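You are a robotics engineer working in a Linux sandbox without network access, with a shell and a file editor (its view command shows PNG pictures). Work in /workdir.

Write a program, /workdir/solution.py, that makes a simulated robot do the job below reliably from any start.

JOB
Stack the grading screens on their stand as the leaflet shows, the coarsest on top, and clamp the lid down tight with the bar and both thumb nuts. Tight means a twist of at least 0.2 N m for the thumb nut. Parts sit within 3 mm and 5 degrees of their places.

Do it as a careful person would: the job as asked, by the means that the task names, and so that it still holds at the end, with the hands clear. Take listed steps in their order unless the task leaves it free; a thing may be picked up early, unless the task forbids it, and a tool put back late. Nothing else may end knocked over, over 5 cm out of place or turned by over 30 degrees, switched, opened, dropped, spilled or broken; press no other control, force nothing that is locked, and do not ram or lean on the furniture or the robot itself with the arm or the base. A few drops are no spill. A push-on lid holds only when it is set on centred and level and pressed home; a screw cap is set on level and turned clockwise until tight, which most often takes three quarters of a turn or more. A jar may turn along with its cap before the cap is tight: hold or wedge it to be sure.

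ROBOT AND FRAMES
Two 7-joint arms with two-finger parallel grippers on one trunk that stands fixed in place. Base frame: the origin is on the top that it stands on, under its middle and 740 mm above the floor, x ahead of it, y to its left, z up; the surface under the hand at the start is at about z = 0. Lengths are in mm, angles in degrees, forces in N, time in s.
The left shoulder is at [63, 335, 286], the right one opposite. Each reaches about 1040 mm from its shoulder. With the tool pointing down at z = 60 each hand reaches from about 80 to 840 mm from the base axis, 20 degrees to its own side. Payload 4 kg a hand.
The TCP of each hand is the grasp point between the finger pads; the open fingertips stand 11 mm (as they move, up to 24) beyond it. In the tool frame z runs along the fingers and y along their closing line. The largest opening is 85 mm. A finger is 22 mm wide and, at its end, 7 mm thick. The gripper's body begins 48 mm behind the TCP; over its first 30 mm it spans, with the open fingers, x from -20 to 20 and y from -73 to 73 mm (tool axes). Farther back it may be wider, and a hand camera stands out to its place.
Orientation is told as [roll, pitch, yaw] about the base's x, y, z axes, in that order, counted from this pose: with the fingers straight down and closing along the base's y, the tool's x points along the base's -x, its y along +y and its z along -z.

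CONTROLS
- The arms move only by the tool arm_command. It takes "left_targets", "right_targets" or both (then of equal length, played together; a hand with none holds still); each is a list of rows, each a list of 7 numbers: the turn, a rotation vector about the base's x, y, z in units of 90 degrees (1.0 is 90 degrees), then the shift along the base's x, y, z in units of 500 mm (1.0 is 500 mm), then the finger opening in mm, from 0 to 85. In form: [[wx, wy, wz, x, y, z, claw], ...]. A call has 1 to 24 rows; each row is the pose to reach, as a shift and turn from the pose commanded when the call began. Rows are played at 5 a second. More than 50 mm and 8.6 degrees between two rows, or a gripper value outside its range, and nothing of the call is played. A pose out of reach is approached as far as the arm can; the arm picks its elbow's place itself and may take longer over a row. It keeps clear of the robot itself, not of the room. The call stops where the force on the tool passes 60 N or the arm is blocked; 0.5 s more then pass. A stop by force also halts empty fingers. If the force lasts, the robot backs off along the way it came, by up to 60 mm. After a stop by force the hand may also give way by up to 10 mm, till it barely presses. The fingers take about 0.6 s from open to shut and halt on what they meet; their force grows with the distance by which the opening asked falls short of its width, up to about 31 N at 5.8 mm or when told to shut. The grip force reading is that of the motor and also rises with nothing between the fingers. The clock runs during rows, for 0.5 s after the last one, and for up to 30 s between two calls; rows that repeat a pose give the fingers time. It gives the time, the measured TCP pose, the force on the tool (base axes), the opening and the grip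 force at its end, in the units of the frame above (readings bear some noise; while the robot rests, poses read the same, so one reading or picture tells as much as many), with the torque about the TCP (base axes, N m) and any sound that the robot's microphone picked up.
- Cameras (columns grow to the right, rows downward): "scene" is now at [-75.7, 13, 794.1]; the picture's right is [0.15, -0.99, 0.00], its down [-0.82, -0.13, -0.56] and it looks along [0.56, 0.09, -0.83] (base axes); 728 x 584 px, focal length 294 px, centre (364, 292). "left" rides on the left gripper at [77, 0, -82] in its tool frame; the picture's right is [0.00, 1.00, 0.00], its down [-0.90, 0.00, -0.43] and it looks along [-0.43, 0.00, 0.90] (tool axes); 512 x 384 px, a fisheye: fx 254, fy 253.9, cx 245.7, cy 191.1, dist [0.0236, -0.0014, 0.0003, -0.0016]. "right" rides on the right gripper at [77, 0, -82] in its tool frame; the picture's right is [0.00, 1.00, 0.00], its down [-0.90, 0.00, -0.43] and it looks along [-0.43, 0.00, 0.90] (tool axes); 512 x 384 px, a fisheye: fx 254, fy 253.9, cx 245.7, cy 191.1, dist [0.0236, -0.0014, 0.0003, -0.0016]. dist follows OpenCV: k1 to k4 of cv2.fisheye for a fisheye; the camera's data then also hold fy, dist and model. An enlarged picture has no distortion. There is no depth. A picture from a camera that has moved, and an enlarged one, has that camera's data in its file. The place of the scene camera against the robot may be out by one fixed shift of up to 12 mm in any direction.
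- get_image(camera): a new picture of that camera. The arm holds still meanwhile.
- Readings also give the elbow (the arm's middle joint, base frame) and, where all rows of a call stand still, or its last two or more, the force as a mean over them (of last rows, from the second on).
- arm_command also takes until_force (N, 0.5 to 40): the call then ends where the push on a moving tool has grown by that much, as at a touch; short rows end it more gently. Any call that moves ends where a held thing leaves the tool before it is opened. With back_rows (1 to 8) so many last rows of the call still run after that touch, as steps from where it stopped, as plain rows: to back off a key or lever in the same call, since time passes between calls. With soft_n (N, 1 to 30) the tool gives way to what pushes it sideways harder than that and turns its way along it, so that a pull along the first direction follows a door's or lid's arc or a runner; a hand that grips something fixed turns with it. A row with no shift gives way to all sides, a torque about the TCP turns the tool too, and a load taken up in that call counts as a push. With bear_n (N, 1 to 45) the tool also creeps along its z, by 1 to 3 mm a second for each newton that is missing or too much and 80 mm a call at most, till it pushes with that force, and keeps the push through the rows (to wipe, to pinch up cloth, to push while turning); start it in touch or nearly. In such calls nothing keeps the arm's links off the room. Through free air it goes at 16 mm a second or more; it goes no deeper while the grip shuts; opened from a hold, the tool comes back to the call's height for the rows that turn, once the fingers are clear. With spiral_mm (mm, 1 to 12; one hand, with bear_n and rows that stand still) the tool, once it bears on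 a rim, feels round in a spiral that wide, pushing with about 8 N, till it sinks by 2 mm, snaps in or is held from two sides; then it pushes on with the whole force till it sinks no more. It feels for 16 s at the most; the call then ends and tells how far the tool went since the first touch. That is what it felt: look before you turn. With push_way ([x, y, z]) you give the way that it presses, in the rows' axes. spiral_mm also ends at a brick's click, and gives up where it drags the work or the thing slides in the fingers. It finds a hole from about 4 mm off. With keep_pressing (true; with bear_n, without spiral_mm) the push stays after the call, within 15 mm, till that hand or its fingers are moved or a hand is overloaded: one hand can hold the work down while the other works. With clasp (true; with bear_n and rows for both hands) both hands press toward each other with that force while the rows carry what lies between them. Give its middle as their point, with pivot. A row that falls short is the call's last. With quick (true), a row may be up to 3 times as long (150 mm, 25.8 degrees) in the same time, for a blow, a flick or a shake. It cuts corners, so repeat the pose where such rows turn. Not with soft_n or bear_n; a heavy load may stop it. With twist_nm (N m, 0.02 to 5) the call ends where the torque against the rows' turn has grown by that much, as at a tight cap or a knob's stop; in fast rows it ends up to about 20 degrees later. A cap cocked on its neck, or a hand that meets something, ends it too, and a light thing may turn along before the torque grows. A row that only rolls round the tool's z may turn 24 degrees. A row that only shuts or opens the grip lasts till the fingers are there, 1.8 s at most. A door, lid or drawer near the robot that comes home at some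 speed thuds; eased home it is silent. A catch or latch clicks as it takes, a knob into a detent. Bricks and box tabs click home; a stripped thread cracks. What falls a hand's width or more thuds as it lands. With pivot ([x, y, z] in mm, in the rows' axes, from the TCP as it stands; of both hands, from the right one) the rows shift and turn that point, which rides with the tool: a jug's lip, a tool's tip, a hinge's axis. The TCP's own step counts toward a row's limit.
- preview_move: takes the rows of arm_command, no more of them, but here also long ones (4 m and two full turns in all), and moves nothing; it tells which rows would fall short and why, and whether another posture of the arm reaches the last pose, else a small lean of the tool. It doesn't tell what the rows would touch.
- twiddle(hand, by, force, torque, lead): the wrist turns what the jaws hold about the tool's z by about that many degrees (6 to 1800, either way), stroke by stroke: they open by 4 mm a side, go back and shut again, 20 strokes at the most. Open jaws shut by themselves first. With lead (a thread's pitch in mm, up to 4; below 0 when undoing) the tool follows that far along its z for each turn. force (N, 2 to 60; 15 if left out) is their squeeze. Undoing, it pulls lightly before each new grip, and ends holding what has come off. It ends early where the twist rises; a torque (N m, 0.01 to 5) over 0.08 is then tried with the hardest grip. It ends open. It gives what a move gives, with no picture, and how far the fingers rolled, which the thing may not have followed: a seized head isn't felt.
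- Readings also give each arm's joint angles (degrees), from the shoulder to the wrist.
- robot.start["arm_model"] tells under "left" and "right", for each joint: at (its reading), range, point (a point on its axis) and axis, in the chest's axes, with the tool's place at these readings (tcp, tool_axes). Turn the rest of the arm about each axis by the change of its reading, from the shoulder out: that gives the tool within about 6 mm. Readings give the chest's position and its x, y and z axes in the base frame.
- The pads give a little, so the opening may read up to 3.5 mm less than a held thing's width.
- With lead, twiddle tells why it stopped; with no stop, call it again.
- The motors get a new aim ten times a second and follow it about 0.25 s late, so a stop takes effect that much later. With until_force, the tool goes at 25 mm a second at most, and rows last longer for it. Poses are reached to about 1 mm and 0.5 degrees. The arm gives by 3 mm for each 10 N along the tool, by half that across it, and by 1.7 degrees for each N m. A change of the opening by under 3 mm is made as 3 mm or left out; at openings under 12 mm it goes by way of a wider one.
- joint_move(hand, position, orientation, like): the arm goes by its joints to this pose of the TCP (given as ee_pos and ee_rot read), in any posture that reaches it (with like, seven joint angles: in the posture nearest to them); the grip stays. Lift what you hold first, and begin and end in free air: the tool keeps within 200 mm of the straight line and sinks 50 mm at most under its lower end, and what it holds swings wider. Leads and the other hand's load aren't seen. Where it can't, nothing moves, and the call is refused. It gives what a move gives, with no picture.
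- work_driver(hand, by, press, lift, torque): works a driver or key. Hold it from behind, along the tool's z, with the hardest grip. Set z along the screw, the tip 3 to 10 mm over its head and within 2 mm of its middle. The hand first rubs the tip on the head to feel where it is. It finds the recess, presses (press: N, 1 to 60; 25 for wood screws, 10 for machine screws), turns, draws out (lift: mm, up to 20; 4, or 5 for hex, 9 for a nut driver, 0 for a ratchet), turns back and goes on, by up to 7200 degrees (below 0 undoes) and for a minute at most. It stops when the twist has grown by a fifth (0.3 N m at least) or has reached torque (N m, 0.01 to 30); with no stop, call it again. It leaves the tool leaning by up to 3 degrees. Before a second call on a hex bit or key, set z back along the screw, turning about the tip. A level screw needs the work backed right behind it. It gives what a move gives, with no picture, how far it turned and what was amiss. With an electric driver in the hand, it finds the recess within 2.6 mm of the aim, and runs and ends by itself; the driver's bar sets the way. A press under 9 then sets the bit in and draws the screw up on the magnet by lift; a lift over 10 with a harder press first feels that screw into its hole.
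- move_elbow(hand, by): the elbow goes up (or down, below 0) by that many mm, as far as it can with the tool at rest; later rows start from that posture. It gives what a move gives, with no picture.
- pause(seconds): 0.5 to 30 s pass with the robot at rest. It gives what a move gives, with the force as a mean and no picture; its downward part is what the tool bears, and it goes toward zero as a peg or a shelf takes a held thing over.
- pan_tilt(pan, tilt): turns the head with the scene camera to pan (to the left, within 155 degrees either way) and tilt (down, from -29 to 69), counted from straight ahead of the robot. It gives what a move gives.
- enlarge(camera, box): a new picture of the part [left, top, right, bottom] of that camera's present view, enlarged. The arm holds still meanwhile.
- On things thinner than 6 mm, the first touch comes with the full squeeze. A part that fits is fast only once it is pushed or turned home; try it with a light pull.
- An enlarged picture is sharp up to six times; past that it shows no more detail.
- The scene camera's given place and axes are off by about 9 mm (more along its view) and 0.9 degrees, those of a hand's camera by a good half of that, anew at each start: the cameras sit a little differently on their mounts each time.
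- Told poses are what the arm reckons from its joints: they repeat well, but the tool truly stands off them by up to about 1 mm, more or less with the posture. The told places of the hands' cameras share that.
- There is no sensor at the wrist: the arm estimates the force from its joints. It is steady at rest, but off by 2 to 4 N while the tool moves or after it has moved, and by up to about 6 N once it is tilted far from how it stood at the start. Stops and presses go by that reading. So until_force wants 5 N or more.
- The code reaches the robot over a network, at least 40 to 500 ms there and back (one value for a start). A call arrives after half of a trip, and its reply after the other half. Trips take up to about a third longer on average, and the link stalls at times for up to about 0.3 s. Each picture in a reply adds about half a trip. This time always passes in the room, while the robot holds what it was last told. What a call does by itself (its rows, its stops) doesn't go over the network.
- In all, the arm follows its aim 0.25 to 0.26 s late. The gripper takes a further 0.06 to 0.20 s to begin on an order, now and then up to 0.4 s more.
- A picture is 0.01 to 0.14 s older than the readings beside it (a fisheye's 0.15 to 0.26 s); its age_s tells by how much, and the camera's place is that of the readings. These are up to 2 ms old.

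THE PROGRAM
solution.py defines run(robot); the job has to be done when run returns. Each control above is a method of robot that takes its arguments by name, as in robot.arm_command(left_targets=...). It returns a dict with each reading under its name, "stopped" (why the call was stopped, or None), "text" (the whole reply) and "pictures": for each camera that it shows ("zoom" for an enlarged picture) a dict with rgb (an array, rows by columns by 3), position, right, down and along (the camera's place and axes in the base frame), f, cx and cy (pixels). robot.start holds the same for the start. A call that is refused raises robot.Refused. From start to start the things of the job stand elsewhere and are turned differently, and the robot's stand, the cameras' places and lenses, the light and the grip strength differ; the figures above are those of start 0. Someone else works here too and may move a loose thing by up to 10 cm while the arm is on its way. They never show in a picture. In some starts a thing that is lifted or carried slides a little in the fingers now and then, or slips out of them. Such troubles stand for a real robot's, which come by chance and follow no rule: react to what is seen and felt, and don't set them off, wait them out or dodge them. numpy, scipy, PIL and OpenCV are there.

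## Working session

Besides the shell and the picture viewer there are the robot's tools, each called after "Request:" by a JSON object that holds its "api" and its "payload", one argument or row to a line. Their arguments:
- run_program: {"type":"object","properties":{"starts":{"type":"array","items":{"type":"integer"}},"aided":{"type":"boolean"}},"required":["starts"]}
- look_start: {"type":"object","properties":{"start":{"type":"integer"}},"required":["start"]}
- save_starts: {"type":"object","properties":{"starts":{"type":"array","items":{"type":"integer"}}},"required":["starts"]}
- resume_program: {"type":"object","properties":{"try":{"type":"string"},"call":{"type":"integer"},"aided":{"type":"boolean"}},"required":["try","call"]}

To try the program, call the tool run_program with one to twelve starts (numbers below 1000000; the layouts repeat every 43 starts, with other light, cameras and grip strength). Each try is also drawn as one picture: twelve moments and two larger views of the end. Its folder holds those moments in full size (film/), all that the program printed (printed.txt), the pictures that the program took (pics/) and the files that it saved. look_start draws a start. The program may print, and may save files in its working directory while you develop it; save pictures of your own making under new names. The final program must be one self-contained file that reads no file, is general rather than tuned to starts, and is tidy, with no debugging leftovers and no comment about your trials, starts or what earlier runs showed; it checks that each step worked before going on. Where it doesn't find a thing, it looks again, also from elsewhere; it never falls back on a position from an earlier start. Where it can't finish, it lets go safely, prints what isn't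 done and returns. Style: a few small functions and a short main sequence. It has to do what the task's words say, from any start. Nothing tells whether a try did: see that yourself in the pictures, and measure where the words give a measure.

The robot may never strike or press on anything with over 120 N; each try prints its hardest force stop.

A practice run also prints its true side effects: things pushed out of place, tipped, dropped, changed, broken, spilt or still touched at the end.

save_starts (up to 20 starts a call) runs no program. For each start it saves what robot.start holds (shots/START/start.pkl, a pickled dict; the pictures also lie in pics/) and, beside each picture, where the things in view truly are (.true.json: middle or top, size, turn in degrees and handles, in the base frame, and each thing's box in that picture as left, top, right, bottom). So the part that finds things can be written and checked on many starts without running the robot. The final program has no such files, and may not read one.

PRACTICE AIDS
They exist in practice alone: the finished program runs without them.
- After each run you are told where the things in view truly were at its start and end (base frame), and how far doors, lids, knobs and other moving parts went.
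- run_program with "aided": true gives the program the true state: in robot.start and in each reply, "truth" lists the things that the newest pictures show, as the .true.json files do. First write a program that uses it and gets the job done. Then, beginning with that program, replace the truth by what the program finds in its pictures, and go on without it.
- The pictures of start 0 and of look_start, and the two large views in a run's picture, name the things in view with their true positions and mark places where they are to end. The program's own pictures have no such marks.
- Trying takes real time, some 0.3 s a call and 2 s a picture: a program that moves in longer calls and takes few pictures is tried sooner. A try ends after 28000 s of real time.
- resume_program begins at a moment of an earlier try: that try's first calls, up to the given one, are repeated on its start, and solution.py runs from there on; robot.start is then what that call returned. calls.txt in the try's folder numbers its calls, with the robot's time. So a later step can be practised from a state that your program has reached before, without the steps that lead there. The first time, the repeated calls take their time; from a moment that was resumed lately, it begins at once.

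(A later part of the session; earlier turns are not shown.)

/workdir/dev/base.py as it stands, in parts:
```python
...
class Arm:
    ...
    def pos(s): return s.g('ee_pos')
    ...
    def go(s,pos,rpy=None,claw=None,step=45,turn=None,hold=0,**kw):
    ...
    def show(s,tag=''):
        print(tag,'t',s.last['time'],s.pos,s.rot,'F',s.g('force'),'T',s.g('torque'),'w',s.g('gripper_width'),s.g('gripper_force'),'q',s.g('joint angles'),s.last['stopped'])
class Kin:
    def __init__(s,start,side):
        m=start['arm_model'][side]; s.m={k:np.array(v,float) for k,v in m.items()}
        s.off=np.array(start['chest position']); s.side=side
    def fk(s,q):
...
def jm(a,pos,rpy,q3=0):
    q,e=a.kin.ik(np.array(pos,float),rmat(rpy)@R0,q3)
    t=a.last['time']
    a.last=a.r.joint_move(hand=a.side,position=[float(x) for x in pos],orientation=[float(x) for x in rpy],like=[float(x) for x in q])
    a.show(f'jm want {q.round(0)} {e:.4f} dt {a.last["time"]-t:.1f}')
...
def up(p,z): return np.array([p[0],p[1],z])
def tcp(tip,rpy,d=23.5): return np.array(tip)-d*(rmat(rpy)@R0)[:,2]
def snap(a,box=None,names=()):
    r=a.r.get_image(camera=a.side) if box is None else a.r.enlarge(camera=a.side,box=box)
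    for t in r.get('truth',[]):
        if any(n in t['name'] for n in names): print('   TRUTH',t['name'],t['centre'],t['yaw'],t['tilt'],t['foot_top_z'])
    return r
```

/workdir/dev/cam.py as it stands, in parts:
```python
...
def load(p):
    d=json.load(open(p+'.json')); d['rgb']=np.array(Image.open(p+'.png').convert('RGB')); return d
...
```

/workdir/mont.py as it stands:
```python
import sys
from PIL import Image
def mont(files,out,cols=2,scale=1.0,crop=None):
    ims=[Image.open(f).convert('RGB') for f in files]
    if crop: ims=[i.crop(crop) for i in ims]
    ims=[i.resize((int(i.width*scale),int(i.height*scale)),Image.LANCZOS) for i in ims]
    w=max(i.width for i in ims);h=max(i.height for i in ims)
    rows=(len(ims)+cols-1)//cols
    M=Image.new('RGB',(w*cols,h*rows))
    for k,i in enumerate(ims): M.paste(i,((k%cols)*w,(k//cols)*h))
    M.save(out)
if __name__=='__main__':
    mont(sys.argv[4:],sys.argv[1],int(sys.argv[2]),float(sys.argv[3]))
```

```bash
cd /workdir/runs/007_start0/; grep -v ^jm printed.txt | cut -c1-600 | head -12; ls pics/*.png | xargs; tail -1 calls.txt; cd pics;  python3 /workdir/mont.py /tmp/m1.png 4 0.95 $(ls *.png | tail -12)
```

```text
{'stopped': None, 'text': 'right hand would fall short: row 1, 2 (row 1: joint 4 at its end (1 is at the shoulder); short by 67.0 mm and 0.0 degrees; another posture of the arm reaches the last pose)', 'right hand would fall short': 'row 1, 2 (row 1: joint 4 at its end (1 is at the shoulder); short by 67.0 mm and 0.0 degrees; another posture of the arm reaches the last pose)', 'truth': [{'name': 'catch pan', 'centre': [454.0, -210.0, 16.0], 'size': [103.0, 138.0, 32.0], 'yaw': -90.0, 'tilt': 0, 'foot_top_z': [0.0, 32.0]}, {'name': 'blue grading screen', 'centre': [175.0, 154.0, 16.0], 'size': 
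{'stopped': None, 'text': 'every row is in reach', 'every row is in reach': '', 'truth': [{'name': 'catch pan', 'centre': [454.0, -210.0, 16.0], 'size': [103.0, 138.0, 32.0], 'yaw': -90.0, 'tilt': 0, 'foot_top_z': [0.0, 32.0]}, {'name': 'blue grading screen', 'centre': [175.0, 154.0, 16.0], 'size': [103.0, 138.0, 32.0], 'yaw': -38.0, 'tilt': 0, 'foot_top_z': [0.0, 32.0]}, {'name': 'green grading screen', 'centre': [230.0, -327.0, 16.0], 'size': [103.0, 138.0, 32.0], 'yaw': 34.0, 'tilt': 0, 'foot_top_z': [0.0, 32.0]}, {'name': 'yellow grading screen', 'centre': [484.0, 148.0, 16.0], 'size': [10
at t 23.0 [ 399.9 -210.7   30.1] [   0.     0.  -179.9] F [-0.3 -0.4 -0.2] T [ 0.01 -0.06 -0.03] w 45.2 0.1 q [ 18.8  35.   -0.5 122.8   0.7  22.2 -19.7] None
STOP stopped in row 7 (right hand): the force on the tool changed by as much as was asked; the commanded pose now lies on the row's line, as far along as the tool got
down 15.4 t 34.9 [275.1  -9.2  45.5] [  0.1   0.4 180. ] F [-1.4 -0.7  1.2] T [ 0.11 -0.01 -0.07] w 19.9 31.0 q [ 56.3  34.5   0.1 117.6   0.6  27.8 -56.8] stopped in row 7 (right hand): the force on the tool changed by as much as was asked; the commanded pose now lies on the row's line, as far along as the tool got
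   TRUTH catch pan [329.0, -9.0, 32.0] -90.0 0 [16.0, 48.0]
at t 54.6 [140.1 109.6  28.5] [  -0.4    8.  -128. ] F [ 0.4 -0.1  0.6] T [0.03 0.03 0.06] w 45.2 0.1 q [  81.4   31.     5.   141.    14.5   13.9 -143.2] None
STOP stopped in row 7 (left hand): the force on the tool changed by as much as was asked; the commanded pose now lies on the row's line, as far along as the tool got
down 42.2 t 67.4 [272.6  -8.3  71.2] [  0.2   8.5 180. ] F [-0.9 -1.   2.5] T [ 0.17 -0.05  0.11] w 19.9 31.1 q [ 65.7  30.7   3.1 118.5  12.9  27.3 -74.3] stopped in row 7 (left hand): the force on the tool changed by as much as was asked; the commanded pose now lies on the row's line, as far along as the tool got
   TRUTH blue grading screen [329.0, -8.0, 58.0] -90.0 0 [42.0, 74.0]
at t 89.1 [ 262.6 -375.3   28.8] [ -0.1  13.2 -56.2] F [-0.1  1.1  0.1] T [-0.16 -0.01 -0.14] w 44.8 0.1 q [-25.9  32.3  -3.1 140.5 -16.9  19.2 163.4] None
STOP stopped in row 7 (right hand): the force on the tool changed by as much as was asked; the commanded pose now lies on the row's line, as far along as the tool got
pics/000_left.png pics/000_right.png pics/000_scene.png pics/007_zoom.png pics/011_right.png pics/016_right.png pics/024_right.png pics/031_left.png pics/036_left.png pics/044_left.png pics/051_right.png pics/056_right.png pics/064_right.png pics/071_left.png pics/076_left.png pics/083_left.png pics/088_left.png pics/092_left.png pics/099_left.png pics/104_left.png pics/106_left.png pics/109_left.png pics/113_left.png pics/117_left.png pics/121_left.png pics/123_left.png pics/126_left.png pics/128_left.png pics/132_left.png
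106 241.4 s get_image
```

View /tmp/m1.png

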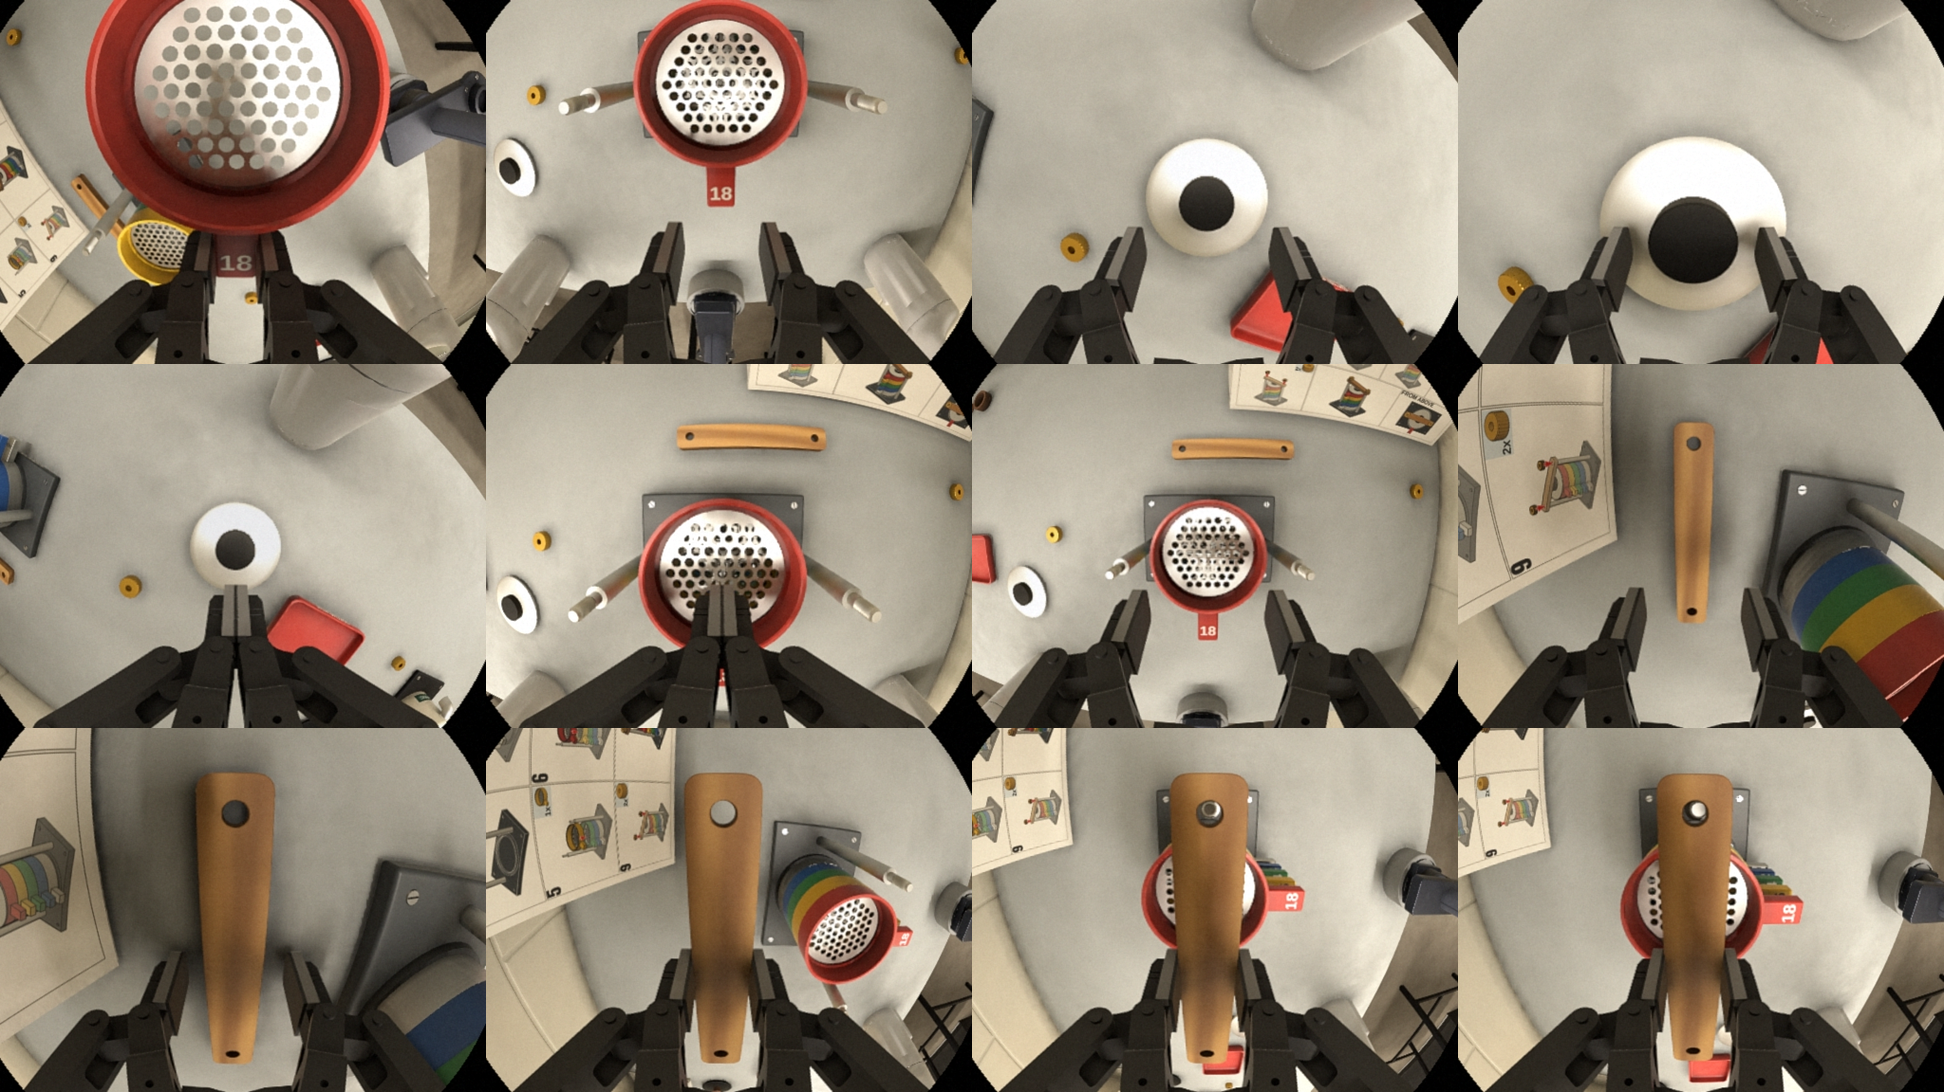

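```bash
cd /workdir; sed -n 76,90p runs/007_start0/calls.txt; python3 - <<'E'
import pickle
d=pickle.load(open('shots/0/start.pkl','rb'))
open('dev/model.py','w').write('MODEL='+repr({'arm_model':d['arm_model'],'chest position':d['chest position']})+'\n')
E
cat > dev/e6.py <<'E'
def run(robot):
    print(robot.start.keys())
    L=Arm(robot,'left'); R=Arm(robot,'right')
    L.kin=Kin(MODEL,'left'); R.kin=Kin(MODEL,'right')
    S=np.array([347,-8.6,0])
    a=L; n='screen lid'; o=[0,16,30]; g=tcp([244,337,16],o,21)
    jm(a,up(g,240),o)
    a.go(up(g,110),o,claw=65); a.go(g,o); a.show('at'); a.go(a.pos,claw=0,hold=3); a.show('grip'); zg=a.pos[2]
    a.go(up(g,250),o); snap(a,names=[n])
    if a.last['stopped']: return
    o=[0,16,180]; p=tcp(up(S,16),o,21); z=zg+146
    jm(a,up(p,250),o); a.go(up(p,z+12),o); snap(a,names=[n])
    a.go(up(p,z-6),o,step=2,until_force=7); a.show(f'down {a.pos[2]-zg:.1f}')
    a.go(a.pos,claw=60,hold=2); a.go(up(p,260),o); snap(a,names=[n])
    n='clamp bar'; o=[0,0,92]; g=tcp([479,-45,3],o,23)
    jm(a,up(g,250),o); a.go(up(g,110),o,claw=50);  a.go(g,o); a.show('at'); a.go(a.pos,claw=0,hold=3); a.show('grip'); zg=a.pos[2]
    a.go(up(g,250),o); snap(a,names=[n])
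    o=[0,0,90]; jm(a,up(S,250),o)
    a.go(up(S,zg+200),o); snap(a,names=[n])
    a.go(up(S,zg+164),o,step=2,until_force=7); a.show(f'down {a.pos[2]-zg:.1f}'); snap(a,names=[n])
    a.go(a.pos,claw=45,hold=2); a.go(up(S,260),o); snap(a,names=[n])
    n='nut'; o=[0,0,180]; g=tcp([354,248,3],o,23)
    jm(a,up(g,250),o); a.go(up(g,110),o,claw=50); snap(a); a.go(g,o); a.show('at'); snap(a); a.go(a.pos,claw=0,hold=3); a.show('grip'); zg=a.pos[2]
    a.go(up(g,250),o); snap(a,names=[n])
    p=S+[0,74,0]
    jm(a,up(p,250),o); snap(a); a.go(up(p,zg+202),o); a.go(up(p,zg+200),o); a.show('above'); snap(a,names=[n])
E
cat dev/base.py dev/model.py dev/e6.py > solution.py
```

```text
76 177.9 s arm_command
77 178.2 s get_image
78 179.4 s arm_command
79 191.5 s joint_move
80 193.0 s arm_command
81 193.3 s get_image
82 194.9 s arm_command
83 195.4 s get_image
84 197.7 s arm_command
85 199.2 s arm_command
86 199.5 s get_image
87 212.2 s joint_move
88 213.5 s arm_command
89 213.8 s get_image
90 216.6 s arm_command
```

Request:
{"api": "resume_program", "payload": {
  "try": "007_start0",
  "call": 78,
  "aided": true
}}

```text
start 0: the program ran to its end; ended at 199 s after 6 calls; force stops 0; side effects: none; picture: runs/008_start0/film.png
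truly, at the start (base frame, mm): catch pan middle [454.0, -210.0, 16.0], turned -90.0 degrees; blue grading screen middle [175.0, 154.0, 16.0], turned -38.0 degrees; green grading screen middle [230.0, -327.0, 16.0], turned 34.0 degrees; yellow grading screen middle [484.0, 148.0, 16.0], turned 12.0 degrees; red grading screen middle [196.0, -110.0, 16.0], turned 151.0 degrees; screen lid middle [244.0, 337.0, 12.0], turned -163.0 degrees; clamp bar middle [479.0, -45.0, 7.0], turned 92.0 degrees; thumb nut middle [354.0, 248.0, 7.0], turned 69.0 degrees; thumb nut middle [442.0, -401.0, 7.0], turned 24.0 degrees; grading leaflet middle [640.0, -250.0, 133.0], turned -90.0 degrees
truly, at the end (base frame, mm): catch pan middle [329.0, -9.0, 32.0], turned -91.0 degrees; blue grading screen middle [329.0, -9.0, 58.0], turned -90.0 degrees; green grading screen middle [330.0, -9.0, 84.0], turned -90.0 degrees; yellow grading screen middle [331.0, -9.0, 110.0], turned -91.0 degrees; red grading screen middle [331.0, -9.0, 136.0], turned -90.0 degrees; screen lid middle [247.0, 337.0, 12.0], turned -160.0 degrees; clamp bar middle [479.0, -45.0, 7.0], turned 92.0 degrees; thumb nut middle [354.0, 248.0, 7.0], turned 69.0 degrees; thumb nut middle [442.0, -401.0, 7.0], turned 24.0 degrees; scrap tray middle [306.0, 490.0, 11.0], turned -90.0 degrees; burr nut middle [276.0, 670.0, 7.0], turned -90.0 degrees; hopper lid middle [466.0, 630.0, 14.0], turned -90.0 degrees; grading leaflet middle [640.0, -250.0, 133.0], turned -90.0 degrees
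dict_keys(['stopped', 'text', 'time', 'left_ee_pos', 'left_ee_rot', 'left_force', 'left_torque', 'left_gripper_width', 'left_gripper_force', 'left_joint angles', 'left_elbow', 'right_ee_pos', 'right_ee_rot', 'right_force', 'right_torque', 'right_gripper_width', 'right_gripper_force', 'right_joint angles', 'right_elbow', "left joints allow a turn about the tool's z of", 'chest position', 'chest axes', 'head pan, tilt', 'truth', 'pictures', 'arm_model'])
jm want [-12.   0.   0. 122.  -5.  73. 164.] 0.0000 dt 12.2 t 191.6 [249.1 340.2 240.1] [ 0.  16.  30.1] F [-1.2  0.7  0.8] T [-0.01 -0.24  0.03] w 40.1 0.1 q [ -3.    0.2   8.7 122.3  -5.2  72.8 163.8] None
at t 194.4 [248.7 340.5  36.1] [ 0.1 16.2 30.1] F [-0.2 -0.6  1.5] T [ 0.11 -0.07  0.04] w 64.8 0.0 q [-16.   31.9  -5.6 139.3  -5.5  24.3 166. ] None
grip t 196.5 [248.9 340.2  36.6] [ 0.1 16.  29.7] F [-0.2 -1.   1.8] T [ 0.18 -0.06 -0.09] w 44.1 31.0 q [-15.8  31.7  -5.6 139.4  -5.3  24.3 166. ] None
STOP stopped in row 4 (left hand): the held thing left the tool; the commanded pose is now the measured one
   TRUTH screen lid [247.0, 337.0, 12.0] -160.0 0 [0.0, 24.0]
```

```bash
cd /workdir/runs/008*/; pwd; grep -v ^jm printed.txt | cut -c1-200 | head -42; ls pics/*.png | xargs; tail -3 calls.txt; cd pics;  python3 /workdir/mont.py /tmp/m1.png 4 0.95 $(ls *.png | tail -12)
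```

```text
/workdir/runs/008_start0
dict_keys(['stopped', 'text', 'time', 'left_ee_pos', 'left_ee_rot', 'left_force', 'left_torque', 'left_gripper_width', 'left_gripper_force', 'left_joint angles', 'left_elbow', 'right_ee_pos', 'right_e
at t 194.4 [248.7 340.5  36.1] [ 0.1 16.2 30.1] F [-0.2 -0.6  1.5] T [ 0.11 -0.07  0.04] w 64.8 0.0 q [-16.   31.9  -5.6 139.3  -5.5  24.3 166. ] None
grip t 196.5 [248.9 340.2  36.6] [ 0.1 16.  29.7] F [-0.2 -1.   1.8] T [ 0.18 -0.06 -0.09] w 44.1 31.0 q [-15.8  31.7  -5.6 139.4  -5.3  24.3 166. ] None
STOP stopped in row 4 (left hand): the held thing left the tool; the commanded pose is now the measured one
   TRUTH screen lid [247.0, 337.0, 12.0] -160.0 0 [0.0, 24.0]
pics/108_left.png
82 196.5 s arm_command
83 198.0 s arm_command
84 198.3 s get_image
```

View /tmp/m1.png

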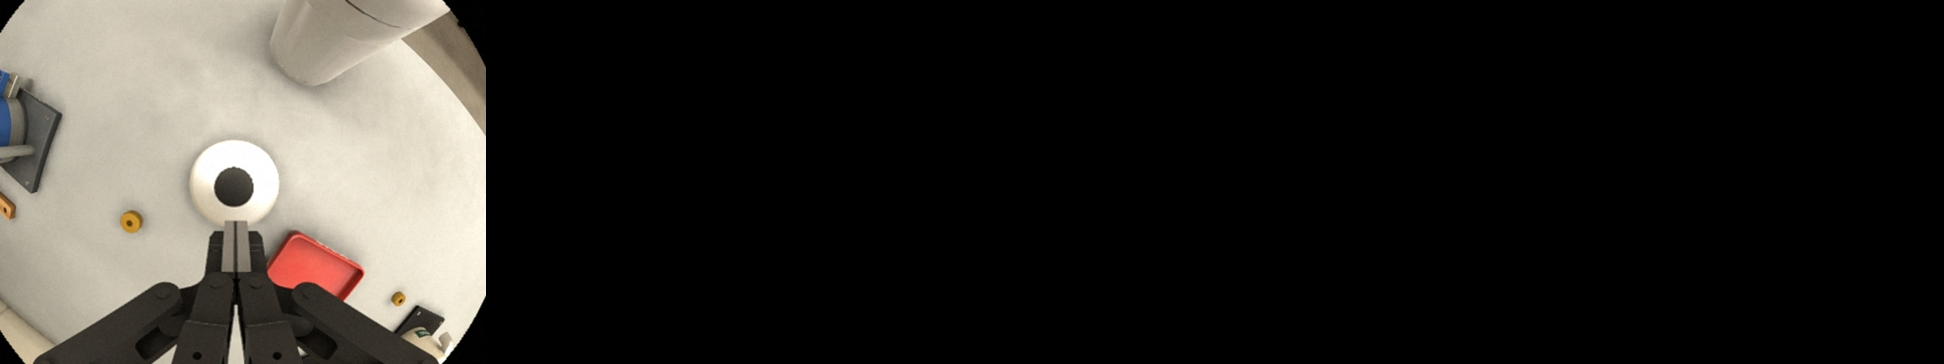

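```bash
cd /workdir; python3 - <<'E'
s=open('dev/e6.py').read()
old=s[s.index("    a.go(up(g,110),o,claw=65); a.go(g,o)"):s.index("    o=[0,16,180]")]
new='''    for k in range(3):
        a.go(up(g,110),o,claw=65); r=snap(a); c=[t for t in r['truth'] if t['name']==n][0]['centre']; g=tcp(up(c,16),o,21)
        a.go(up(g,110),o); a.go(g,o); a.show('at'); a.go(a.pos,claw=0,hold=3); a.show('grip'); zg=a.pos[2]
        for z in (50,70,100,140,250):
            a.go(up(g,z),o); a.show('lift'); print(a.last.get('sound'), [l for l in a.last['text'].split('\\n') if 'thud' in l])
            if a.last['stopped']: break
        if not a.last['stopped']: break
    snap(a,names=[n])
'''
open('dev/e6.py','w').write(s.replace(old,new).replace("    print(robot.start.keys())\n",""))
E
cat dev/base.py dev/model.py dev/e6.py > solution.py
```

```text
(no output)
```

Request:
{"api": "resume_program", "payload": {
  "try": "007_start0",
  "call": 78,
  "aided": true
}}

```text
start 0: the program ran to its end; ended at 270 s after 46 calls; force stops 0; side effects: screen nut0 is still touched; picture: runs/009_start0/film.png
truly, at the start (base frame, mm): catch pan middle [454.0, -210.0, 16.0], turned -90.0 degrees; blue grading screen middle [175.0, 154.0, 16.0], turned -38.0 degrees; green grading screen middle [230.0, -327.0, 16.0], turned 34.0 degrees; yellow grading screen middle [484.0, 148.0, 16.0], turned 12.0 degrees; red grading screen middle [196.0, -110.0, 16.0], turned 151.0 degrees; screen lid middle [244.0, 337.0, 12.0], turned -163.0 degrees; clamp bar middle [479.0, -45.0, 7.0], turned 92.0 degrees; thumb nut middle [354.0, 248.0, 7.0], turned 69.0 degrees; thumb nut middle [442.0, -401.0, 7.0], turned 24.0 degrees; grading leaflet middle [640.0, -250.0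, 133.0], turned -90.0 degrees
truly, at the end (base frame, mm): catch pan middle [329.0, -9.0, 32.0], turned -91.0 degrees; blue grading screen middle [329.0, -9.0, 58.0], turned -90.0 degrees; green grading screen middle [330.0, -9.0, 84.0], turned -90.0 degrees; yellow grading screen middle [331.0, -9.0, 110.0], turned -91.0 degrees; red grading screen middle [331.0, -9.0, 136.0], turned -90.0 degrees; screen lid middle [348.0, -9.0, 158.0], turned -12.0 degrees; clamp bar middle [479.0, -43.0, 14.0], turned 93.0 degrees; thumb nut middle [346.0, 65.0, 207.0], turned 69.0 degrees; thumb nut middle [442.0, -401.0, 7.0], turned 24.0 degrees; grading leaflet middle [640.0, -250.0, 133.0], turned -90.0 degrees
 0.07] w 60.0 0.0 q [41.1 37.1 -1.4 64.2  1.1 78.6 45.4] None
at t 235.1 [479.1 -45.4  26.8] [-0.1 -0.2 92.3] F [ 0.2 -0.4  1.1] T [ 0.08  0.09 -0.06] w 50.0 0.1 q [41.3 51.6 -0.9 80.5  1.2 47.9 45.1] None
grip t 237.3 [478.7 -45.4  26.4] [-0.1 -0.1 92.2] F [ 0.8 -0.5  1.9] T [ 0.15  0.18 -0.13] w 27.9 30.9 q [41.3 51.6 -1.  80.6  1.2 47.9 45.1] None
STOP stopped in row 4 (left hand): the held thing left the tool; the commanded pose is now the measured one
   TRUTH clamp bar [479.0, -43.0, 14.0] 93.0 90 [0.0, 28.0]
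jm want [50. 21.  0. 91.  0. 68. 40.] 0.0001 dt 2.4 t 241.5 [346.6  -8.9 250.7] [-0.1  0.  90.3] F [ 0.7 -0.3  0.9] T [ 0.19  0.02 -0.13] w 0.0 25.0 q [48.4 21.3 -1.8 90.8  0.8 67.9 39.4] None
   TRUTH clamp bar [479.0, -43.0, 14.0] 93.0 90 [0.0, 28.0]
STOP stopped in row 18 (left hand): the force on the tool changed by as much as was asked; the commanded pose now lies on the row's line, as far along as the tool got
down 167.5 t 247.8 [347.6  -8.7 193.9] [ 0.  -0.1 89.8] F [-0.5 -1.5  2.2] T [ 0.2  -0.08  0.18] w 0.0 25.2 q [47.9 24.9 -2.3 96.6  1.2 58.6 39.6] stopped in row 18 (left hand): the force on the tool changed by as much as was asked; the commanded pose now lies on the row's line, as far along as the tool got
   TRUTH clamp bar [479.0, -43.0, 14.0] 93.0 90 [0.0, 28.0]
   TRUTH clamp bar [479.0, -43.0, 14.0] 93.0 90 [0.0, 28.0]
jm want [ 15.   4.   0. 114.   0.  62. -15.] 0.0000 dt 4.4 t 255.9 [354.  248.4 250.7] [  0.2   0.2 179.8] F [ 0.1 -0.9  0.9] T [ 0.16 -0.14 -0.01] w 44.8 0.0 q [ 20.4   3.3   5.5 114.3  -0.5  62.2 -14.5] None
at t 259.3 [354.5 248.   26. ] [  -0.1   -0.2 -179.9] F [ 0.8 -1.1  1.2] T [0.18 0.12 0.01] w 49.6 0.1 q [ 15.1  32.8  -0.3 132.6   0.7  14.9 -16.1] None
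grip t 261.9 [354.9 248.2  26. ] [ -0.1   0.  179.8] F [ 0.8 -1.3  1.4] T [0.1  0.12 0.03] w 27.6 30.6 q [ 15.3  32.7  -0.2 132.7   0.9  14.6 -16. ] None
   TRUTH thumb nut [353.0, 248.0, 231.0] 70.0 0 [224.0, 238.0]
   TRUTH thumb nut [442.0, -401.0, 7.0] 24.0 0 [0.0, 14.0]
jm want [ 42.  15.   0. 101.   0.  65. -42.] 0.0000 dt 3.0 t 266.7 [346.5  65.2 249.9] [   0.    -0.1 -179.8] F [ 1.  -0.7  1. ] T [ 0.15  0.18 -0.03] w 27.6 30.6 q [ 41.5  14.6  -1.3 100.5   0.3  64.9 -43.1] None
above t 269.3 [346.8  64.5 225.9] [  0.   -0.1 179.7] F [ 0.9 -0.8  1.1] T [0.25 0.12 0.12] w 27.6 30.7 q [ 41.4  16.2  -1.5 103.2   0.4  60.7 -42.7] None
   TRUTH thumb nut [346.0, 65.0, 207.0] 69.0 0 [200.0, 214.0]
   TRUTH thumb nut [442.0, -401.0, 7.0] 24.0 0 [0.0, 14.0]
```

```bash
cd /workdir/runs/009*/; pwd; grep -v ^jm printed.txt | cut -c1-130 | head -32; ls pics/*.png | xargs; tail -3 calls.txt; cd pics;  python3 /workdir/mont.py /tmp/m1.png 4 0.95 $(ls *.png | tail -12)
```

```text
/workdir/runs/009_start0
at t 196.1 [248.6 340.3  35.6] [ 0.  15.8 29.7] F [-0.6 -0.5  1.9] T [ 0.09 -0.22 -0.01] w 64.8 0.0 q [-16.9  32.   -7.1 139.7  -3
grip t 198.1 [248.7 340.4  35.7] [ 0.1 15.7 29.7] F [-0.3 -0.5  2. ] T [ 0.16 -0.11 -0.01] w 44.1 31.0 q [-16.7  31.9  -7.  139.7 
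lift t 199.2 [249.4 339.8  50.4] [-0.3 16.1 30.1] F [-1.  -0.2  0.4] T [ 0.02 -0.17 -0.18] w 44.1 31.3 q [-19.6  29.3 -10.  138.9 
None []
lift t 200.4 [248.3 339.6  69.5] [ 0.1 16.1 30.2] F [-0.8  1.  -1.3] T [-0.11 -0.09 -0.06] w 44.1 31.3 q [-21.7  25.7 -13.1 137.9 
None []
lift t 201.5 [249.4 339.6 100.4] [ 0.3 16.  29.7] F [-0.3  0.5 -0.2] T [-0.07 -0.05 -0.08] w 44.1 30.5 q [-22.9  20.  -14.6 135.8 
None []
lift t 202.5 [248.9 339.9 140. ] [-0.2 16.2 30.1] F [-0.8 -1.1 -0.5] T [ 0.24 -0.17 -0.1 ] w 44.1 30.6 q [-25.4  13.3 -15.9 132.7 
None []
lift t 204.1 [248.5 339.8 250.1] [-0.3 15.7 30.1] F [-0.2 -0.8  0.1] T [ 0.23 -0.14  0.02] w 44.1 30.6 q [-27.4  -0.4 -15.4 120.6 
None []
   TRUTH screen lid [244.0, 337.0, 226.0] -162.0 0 [214.0, 239.0]
   TRUTH screen lid [346.0, -8.0, 170.0] -12.0 0 [158.0, 182.0]
STOP stopped in row 9 (left hand): the force on the tool changed by as much as was asked; the commanded pose now lies on the row's
down 146.1 t 221.9 [341.8  -8.7 181.8] [   0.    16.  -179.9] F [ 1.2 -0.8  1.1] T [0.12 0.26 0.26] w 44.1 30.9 q [ 59.8  20.8   0
   TRUTH screen lid [348.0, -9.0, 158.0] -12.0 0 [146.0, 170.0]
at t 235.1 [479.1 -45.4  26.8] [-0.1 -0.2 92.3] F [ 0.2 -0.4  1.1] T [ 0.08  0.09 -0.06] w 50.0 0.1 q [41.3 51.6 -0.9 80.5  1.2 47
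grip t 237.3 [478.7 -45.4  26.4] [-0.1 -0.1 92.2] F [ 0.8 -0.5  1.9] T [ 0.15  0.18 -0.13] w 27.9 30.9 q [41.3 51.6 -1.  80.6  1.2
STOP stopped in row 4 (left hand): the held thing left the tool; the commanded pose is now the measured one
   TRUTH clamp bar [479.0, -43.0, 14.0] 93.0 90 [0.0, 28.0]
   TRUTH clamp bar [479.0, -43.0, 14.0] 93.0 90 [0.0, 28.0]
STOP stopped in row 18 (left hand): the force on the tool changed by as much as was asked; the commanded pose now lies on the row'
down 167.5 t 247.8 [347.6  -8.7 193.9] [ 0.  -0.1 89.8] F [-0.5 -1.5  2.2] T [ 0.2  -0.08  0.18] w 0.0 25.2 q [47.9 24.9 -2.3 96.6
   TRUTH clamp bar [479.0, -43.0, 14.0] 93.0 90 [0.0, 28.0]
   TRUTH clamp bar [479.0, -43.0, 14.0] 93.0 90 [0.0, 28.0]
at t 259.3 [354.5 248.   26. ] [  -0.1   -0.2 -179.9] F [ 0.8 -1.1  1.2] T [0.18 0.12 0.01] w 49.6 0.1 q [ 15.1  32.8  -0.3 132.6 
grip t 261.9 [354.9 248.2  26. ] [ -0.1   0.  179.8] F [ 0.8 -1.3  1.4] T [0.1  0.12 0.03] w 27.6 30.6 q [ 15.3  32.7  -0.2 132.7 
   TRUTH thumb nut [353.0, 248.0, 231.0] 70.0 0 [224.0, 238.0]
   TRUTH thumb nut [442.0, -401.0, 7.0] 24.0 0 [0.0, 14.0]
above t 269.3 [346.8  64.5 225.9] [  0.   -0.1 179.7] F [ 0.9 -0.8  1.1] T [0.25 0.12 0.12] w 27.6 30.7 q [ 41.4  16.2  -1.5 103.2
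   TRUTH thumb nut [346.0, 65.0, 207.0] 69.0 0 [200.0, 214.0]
pics/106_left.png pics/116_left.png pics/120_left.png pics/124_left.png pics/131_left.png pics/134_left.png pics/137_left.png pics/140_left.png pics/143_left.png pics/145_left.png pics/149_left.png pics/151_left.png pics/154_left.png
122 268.3 s arm_command
123 269.3 s arm_command
124 269.7 s get_image
```

View /tmp/m1.png

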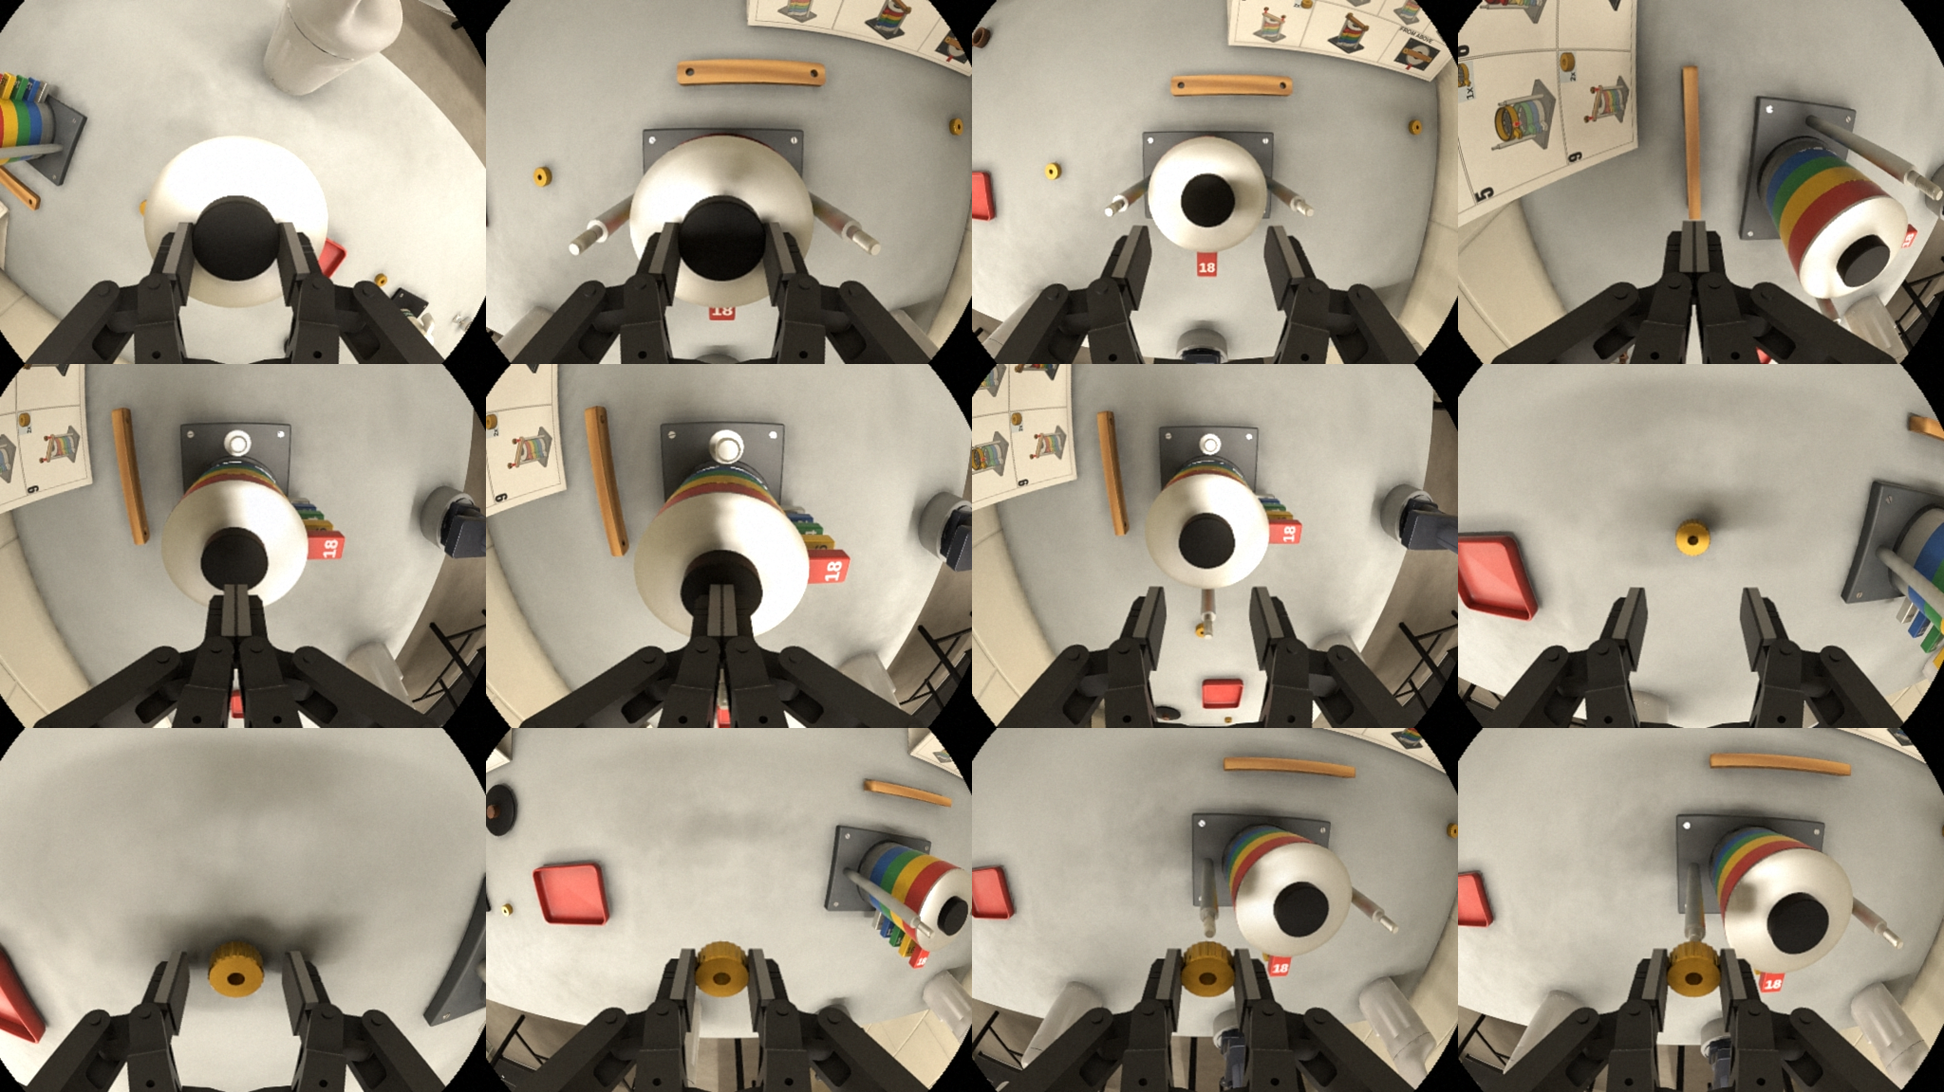

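```bash
cd /workdir; sed -n 98,108p runs/009_start0/calls.txt
cat > dev/e7.py <<'E'
def run(robot):
    L=Arm(robot,'left'); R=Arm(robot,'right')
    L.kin=Kin(MODEL,'left'); R.kin=Kin(MODEL,'right')
    S=np.array([347,-8.6,0]); a=L
    n='clamp bar'; o=[0,0,92]
    a.go([505,-43,120],o,claw=0); a.go([505,-43,45],o); a.go([475,-43,45],o,step=5); a.go([475,-43,110],o)
    r=snap(a,names=[n]); t=[t for t in r['truth'] if t['name']==n][0]
    o=[0,0,t['yaw']%180]; g=tcp(up(t['centre'],3),o,23)
    a.go(up(g,110),o,claw=50);  a.go(g,o); a.show('at'); a.go(a.pos,claw=0,hold=3); a.show('grip'); zg=a.pos[2]
    a.go(up(g,250),o); snap(a,names=[n])
    o=[0,0,90]; jm(a,up(S,250),o)
    a.go(up(S,zg+200),o); snap(a,names=[n])
    a.go(up(S,zg+164),o,step=2,until_force=7); a.show(f'down {a.pos[2]-zg:.1f}'); snap(a,names=[n])
    a.go(a.pos,claw=45,hold=2); a.go(up(S,260),o); snap(a,names=[n])
    n='thumb nut'; o=[0,0,180]; g=tcp([354,248,3],o,23)
    jm(a,up(g,250),o); a.go(up(g,110),o,claw=50);  a.go(g,o); a.show('at');  a.go(a.pos,claw=0,hold=3); a.show('grip'); zg=a.pos[2]
    a.go(up(g,250),o); snap(a,names=[n])
    p=S+[0,74,0]
    jm(a,up(p,250),o); a.go(up(p,zg+202),o); a.go(up(p,zg+200),o); a.show('above'); snap(a,names=[n])
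    a.go(up(p,zg+184),o,step=1,until_force=6); a.show(f'down {a.pos[2]-zg:.1f}'); snap(a,names=[n])
    for k in range(4):
        a.last=robot.twiddle(hand='left',by=720,force=15,torque=0.35,lead=1.25); a.show('tw'); print('\n'.join(l for l in a.last['text'].split('\n') if not l.startswith(('left_','right_','chest','head'))));snap(a,names=[n])
E
cat dev/base.py dev/model.py dev/e7.py > solution.py
```

```text
98 232.2 s joint_move
99 233.9 s arm_command
100 235.1 s arm_command
101 237.3 s arm_command
102 239.1 s arm_command
103 239.5 s get_image
104 241.5 s joint_move
105 242.6 s arm_command
106 242.9 s get_image
107 247.8 s arm_command
108 248.2 s get_image
```

Request:
{"api": "resume_program", "payload": {
  "try": "009_start0",
  "call": 103,
  "aided": true
}}

```text
start 0: the program ran to its end; ended at 496 s after 38 calls; force stops 0; side effects: none; picture: runs/010_start0/film.png
truly, at the start (base frame, mm): catch pan middle [454.0, -210.0, 16.0], turned -90.0 degrees; blue grading screen middle [175.0, 154.0, 16.0], turned -38.0 degrees; green grading screen middle [230.0, -327.0, 16.0], turned 34.0 degrees; yellow grading screen middle [484.0, 148.0, 16.0], turned 12.0 degrees; red grading screen middle [196.0, -110.0, 16.0], turned 151.0 degrees; screen lid middle [244.0, 337.0, 12.0], turned -163.0 degrees; clamp bar middle [479.0, -45.0, 7.0], turned 92.0 degrees; thumb nut middle [354.0, 248.0, 7.0], turned 69.0 degrees; thumb nut middle [442.0, -401.0, 7.0], turned 24.0 degrees; grading leaflet middle [640.0, -250.0, 133.0], turned -90.0 degrees
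truly, at the end (base frame, mm): catch pan middle [328.0, -9.0, 32.0], turned -91.0 degrees; blue grading screen middle [328.0, -9.0, 58.0], turned -90.0 degrees; green grading screen middle [327.0, -9.0, 84.0], turned -89.0 degrees; yellow grading screen middle [326.0, -8.0, 110.0], turned -89.0 degrees; red grading screen middle [326.0, -8.0, 136.0], turned -89.0 degrees; screen lid middle [342.0, -8.0, 158.0], turned -7.0 degrees; clamp bar middle [346.0, -10.0, 177.0], turned 90.0 degrees; thumb nut middle [346.0, 64.0, 191.0], turned 73.0 degrees; thumb nut middle [442.0, -401.0, 7.0], turned 24.0 degrees; grading leaflet middle [640.0, -250.0, 133.0], turned -90.0 degrees
442.0, -401.0, 7.0] 24.0 0 [0.0, 14.0]
jm want [ 42.  15.   0. 101.   0.  65. -42.] 0.0000 dt 2.9 t 276.3 [346.8  65.  249.5] [  0.1  -0.2 179.7] F [ 0.5 -0.3  1.2] T [ 0.09  0.21 -0.01] w 27.6 30.4 q [ 41.4  14.7  -1.2 100.5   0.1  64.9 -42.3] None
above t 278.4 [347.5  64.7 224.8] [ -0.3  -0.2 179.9] F [ 0.4 -0.4  0.6] T [0.06 0.05 0.17] w 27.6 31.2 q [ 41.5  16.6  -1.3 103.    0.5  60.8 -42.9] None
   TRUTH thumb nut [347.0, 65.0, 206.0] 69.0 0 [199.0, 213.0]
   TRUTH thumb nut [442.0, -401.0, 7.0] 24.0 0 [0.0, 14.0]
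STOP stopped in row 12 (left hand): the force on the tool changed by as much as was asked; the commanded pose now lies on the row's line, as far along as the tool got
down 191.8 t 282.2 [346.4  64.  217.6] [  0.   -0.1 179.9] F [-1.  -2.9  1.9] T [-0.04  0.1   0.06] w 27.6 31.0 q [ 41.5  16.8  -1.4 104.    0.4  59.2 -42.9] stopped in row 12 (left hand): the force on the tool changed by as much as was asked; the commanded pose now lies on the row's line, as far along as the tool got
   TRUTH thumb nut [346.0, 64.0, 199.0] 68.0 0 [192.0, 206.0]
   TRUTH thumb nut [442.0, -401.0, 7.0] 24.0 0 [0.0, 14.0]
tw t 332.4 [346.5  63.8 216.2] [ 0.  -0.4  0. ] F [ 1.2 -0.9  1.1] T [0.17 0.13 0.17] w 41.6 0.0 q [  0.2  29.4 -62.3 103.2  29.1  65.  107.7] None
time: 332.4
fingers rolled: 720.0
strokes: 5
   TRUTH thumb nut [346.0, 64.0, 196.0] 66.0 0 [189.0, 203.0]
   TRUTH thumb nut [442.0, -401.0, 7.0] 24.0 0 [0.0, 14.0]
tw t 392.1 [345.7  63.9 214.3] [-0.1 -0.8 -0.2] F [ 1.4 -1.   0.6] T [0.18 0.24 0.  ] w 41.2 0.1 q [  0.1  29.3 -62.5 103.9  29.5  64.3 107.4] None
time: 392.1
fingers rolled: 720.0
strokes: 6
   TRUTH thumb nut [346.0, 64.0, 194.0] 61.0 0 [187.0, 201.0]
   TRUTH thumb nut [442.0, -401.0, 7.0] 24.0 0 [0.0, 14.0]
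tw t 470.3 [345.5  64.  212.5] [-0.9  0.  93.7] F [ 0.7 -1.8  0.8] T [ 0.29  0.05 -0.02] w 40.9 0.1 q [ 17.3  20.3 -34.4 104.5  14.1  58.7  29. ] None
time: 470.3
fingers rolled: 720.0
strokes: 8
   TRUTH thumb nut [346.0, 64.0, 191.0] 73.0 0 [184.0, 198.0]
   TRUTH thumb nut [442.0, -401.0, 7.0] 24.0 0 [0.0, 14.0]
tw t 495.1 [345.5  63.7 212.6] [ 0.1 -0.9  9. ] F [ 0.5 -3.3  0.9] T [0.45 0.06 0.02] w 41.6 0.0 q [  4.2  26.5 -55.4 103.9  25.5  62.4 102.2] the twist at the wrist rose to the torque asked for
time: 495.1
fingers rolled: 78.0
strokes: 4
stopped: the twist at the wrist rose to the torque asked for
   TRUTH thumb nut [346.0, 64.0, 191.0] 73.0 0 [184.0, 198.0]
   TRUTH thumb nut [442.0, -401.0, 7.0] 24.0 0 [0.0, 14.0]
```

```bash
cd /workdir/runs/010*/; pwd; grep -v ^jm printed.txt | cut -c1-130 | head -22; ls pics/*.png | xargs; tail -12 calls.txt; cd pics;  python3 /workdir/mont.py /tmp/m1.png 4 0.95 $(ls *.png | tail -12)
```

```text
/workdir/runs/010_start0
   TRUTH clamp bar [457.0, -36.0, 7.0] 80.0 180 [0.0, 14.0]
at t 248.9 [458.9 -36.2  27.6] [ 0.5 -0.2 80.3] F [ 4.3 -1.3  3.6] T [0.24 0.49 0.08] w 50.4 1.0 q [39.6 49.9 -4.8 84.9  5.  45.9 
grip t 250.9 [457.7 -36.1  27. ] [ 0.2 -0.2 80. ] F [ 4.5 -2.5  4. ] T [0.54 0.51 0.09] w 27.9 30.6 q [39.8 49.8 -4.8 85.4  5.2 45
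   TRUTH clamp bar [456.0, -36.0, 230.0] 80.0 179 [222.0, 237.0]
   TRUTH clamp bar [348.0, -9.0, 207.0] 90.0 180 [200.0, 214.0]
STOP stopped in row 5 (left hand): the force on the tool changed by as much as was asked; the commanded pose now lies on the row's
down 195.9 t 258.9 [347.7  -8.5 222.9] [ 0.4 -0.3 89.9] F [-0.3 -0.2  0.6] T [ 0.12 -0.05  0.11] w 27.9 30.9 q [47.2 23.3 -3.2 93.
   TRUTH clamp bar [348.0, -8.0, 203.0] 90.0 180 [196.0, 210.0]
   TRUTH clamp bar [346.0, -10.0, 177.0] 90.0 180 [170.0, 184.0]
at t 269.5 [354.  247.9  26.6] [  -0.4   -0.1 -179.7] F [ 1.2 -0.8  1.1] T [0.12 0.15 0.1 ] w 50.4 0.0 q [ 16.1  32.6   0.5 132.7 
grip t 271.6 [354.1 247.7  25.8] [  -0.4    0.  -179.7] F [ 1.7 -1.1  1. ] T [0.09 0.21 0.11] w 27.6 30.4 q [ 16.2  32.7   0.5 132
   TRUTH thumb nut [354.0, 249.0, 232.0] 69.0 1 [225.0, 239.0]
   TRUTH thumb nut [442.0, -401.0, 7.0] 24.0 0 [0.0, 14.0]
above t 278.4 [347.5  64.7 224.8] [ -0.3  -0.2 179.9] F [ 0.4 -0.4  0.6] T [0.06 0.05 0.17] w 27.6 31.2 q [ 41.5  16.6  -1.3 103. 
   TRUTH thumb nut [347.0, 65.0, 206.0] 69.0 0 [199.0, 213.0]
   TRUTH thumb nut [442.0, -401.0, 7.0] 24.0 0 [0.0, 14.0]
STOP stopped in row 12 (left hand): the force on the tool changed by as much as was asked; the commanded pose now lies on the row'
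down 191.8 t 282.2 [346.4  64.  217.6] [  0.   -0.1 179.9] F [-1.  -2.9  1.9] T [-0.04  0.1   0.06] w 27.6 31.0 q [ 41.5  16.8  -1
   TRUTH thumb nut [346.0, 64.0, 199.0] 68.0 0 [192.0, 206.0]
   TRUTH thumb nut [442.0, -401.0, 7.0] 24.0 0 [0.0, 14.0]
tw t 332.4 [346.5  63.8 216.2] [ 0.  -0.4  0. ] F [ 1.2 -0.9  1.1] T [0.17 0.13 0.17] w 41.6 0.0 q [  0.2  29.4 -62.3 103.2  29.1 
time: 332.4
pics/132_left.png pics/138_left.png pics/143_left.png pics/146_left.png pics/149_left.png pics/152_left.png pics/159_left.png pics/163_left.png pics/165_left.png pics/168_left.png pics/171_left.png pics/174_left.png pics/177_left.png
130 278.4 s arm_command
131 278.7 s get_image
132 282.2 s arm_command
133 282.5 s get_image
134 332.4 s twiddle
135 332.8 s get_image
136 392.1 s twiddle
137 392.5 s get_image
138 470.3 s twiddle
139 470.7 s get_image
140 495.1 s twiddle
141 495.5 s get_image
```

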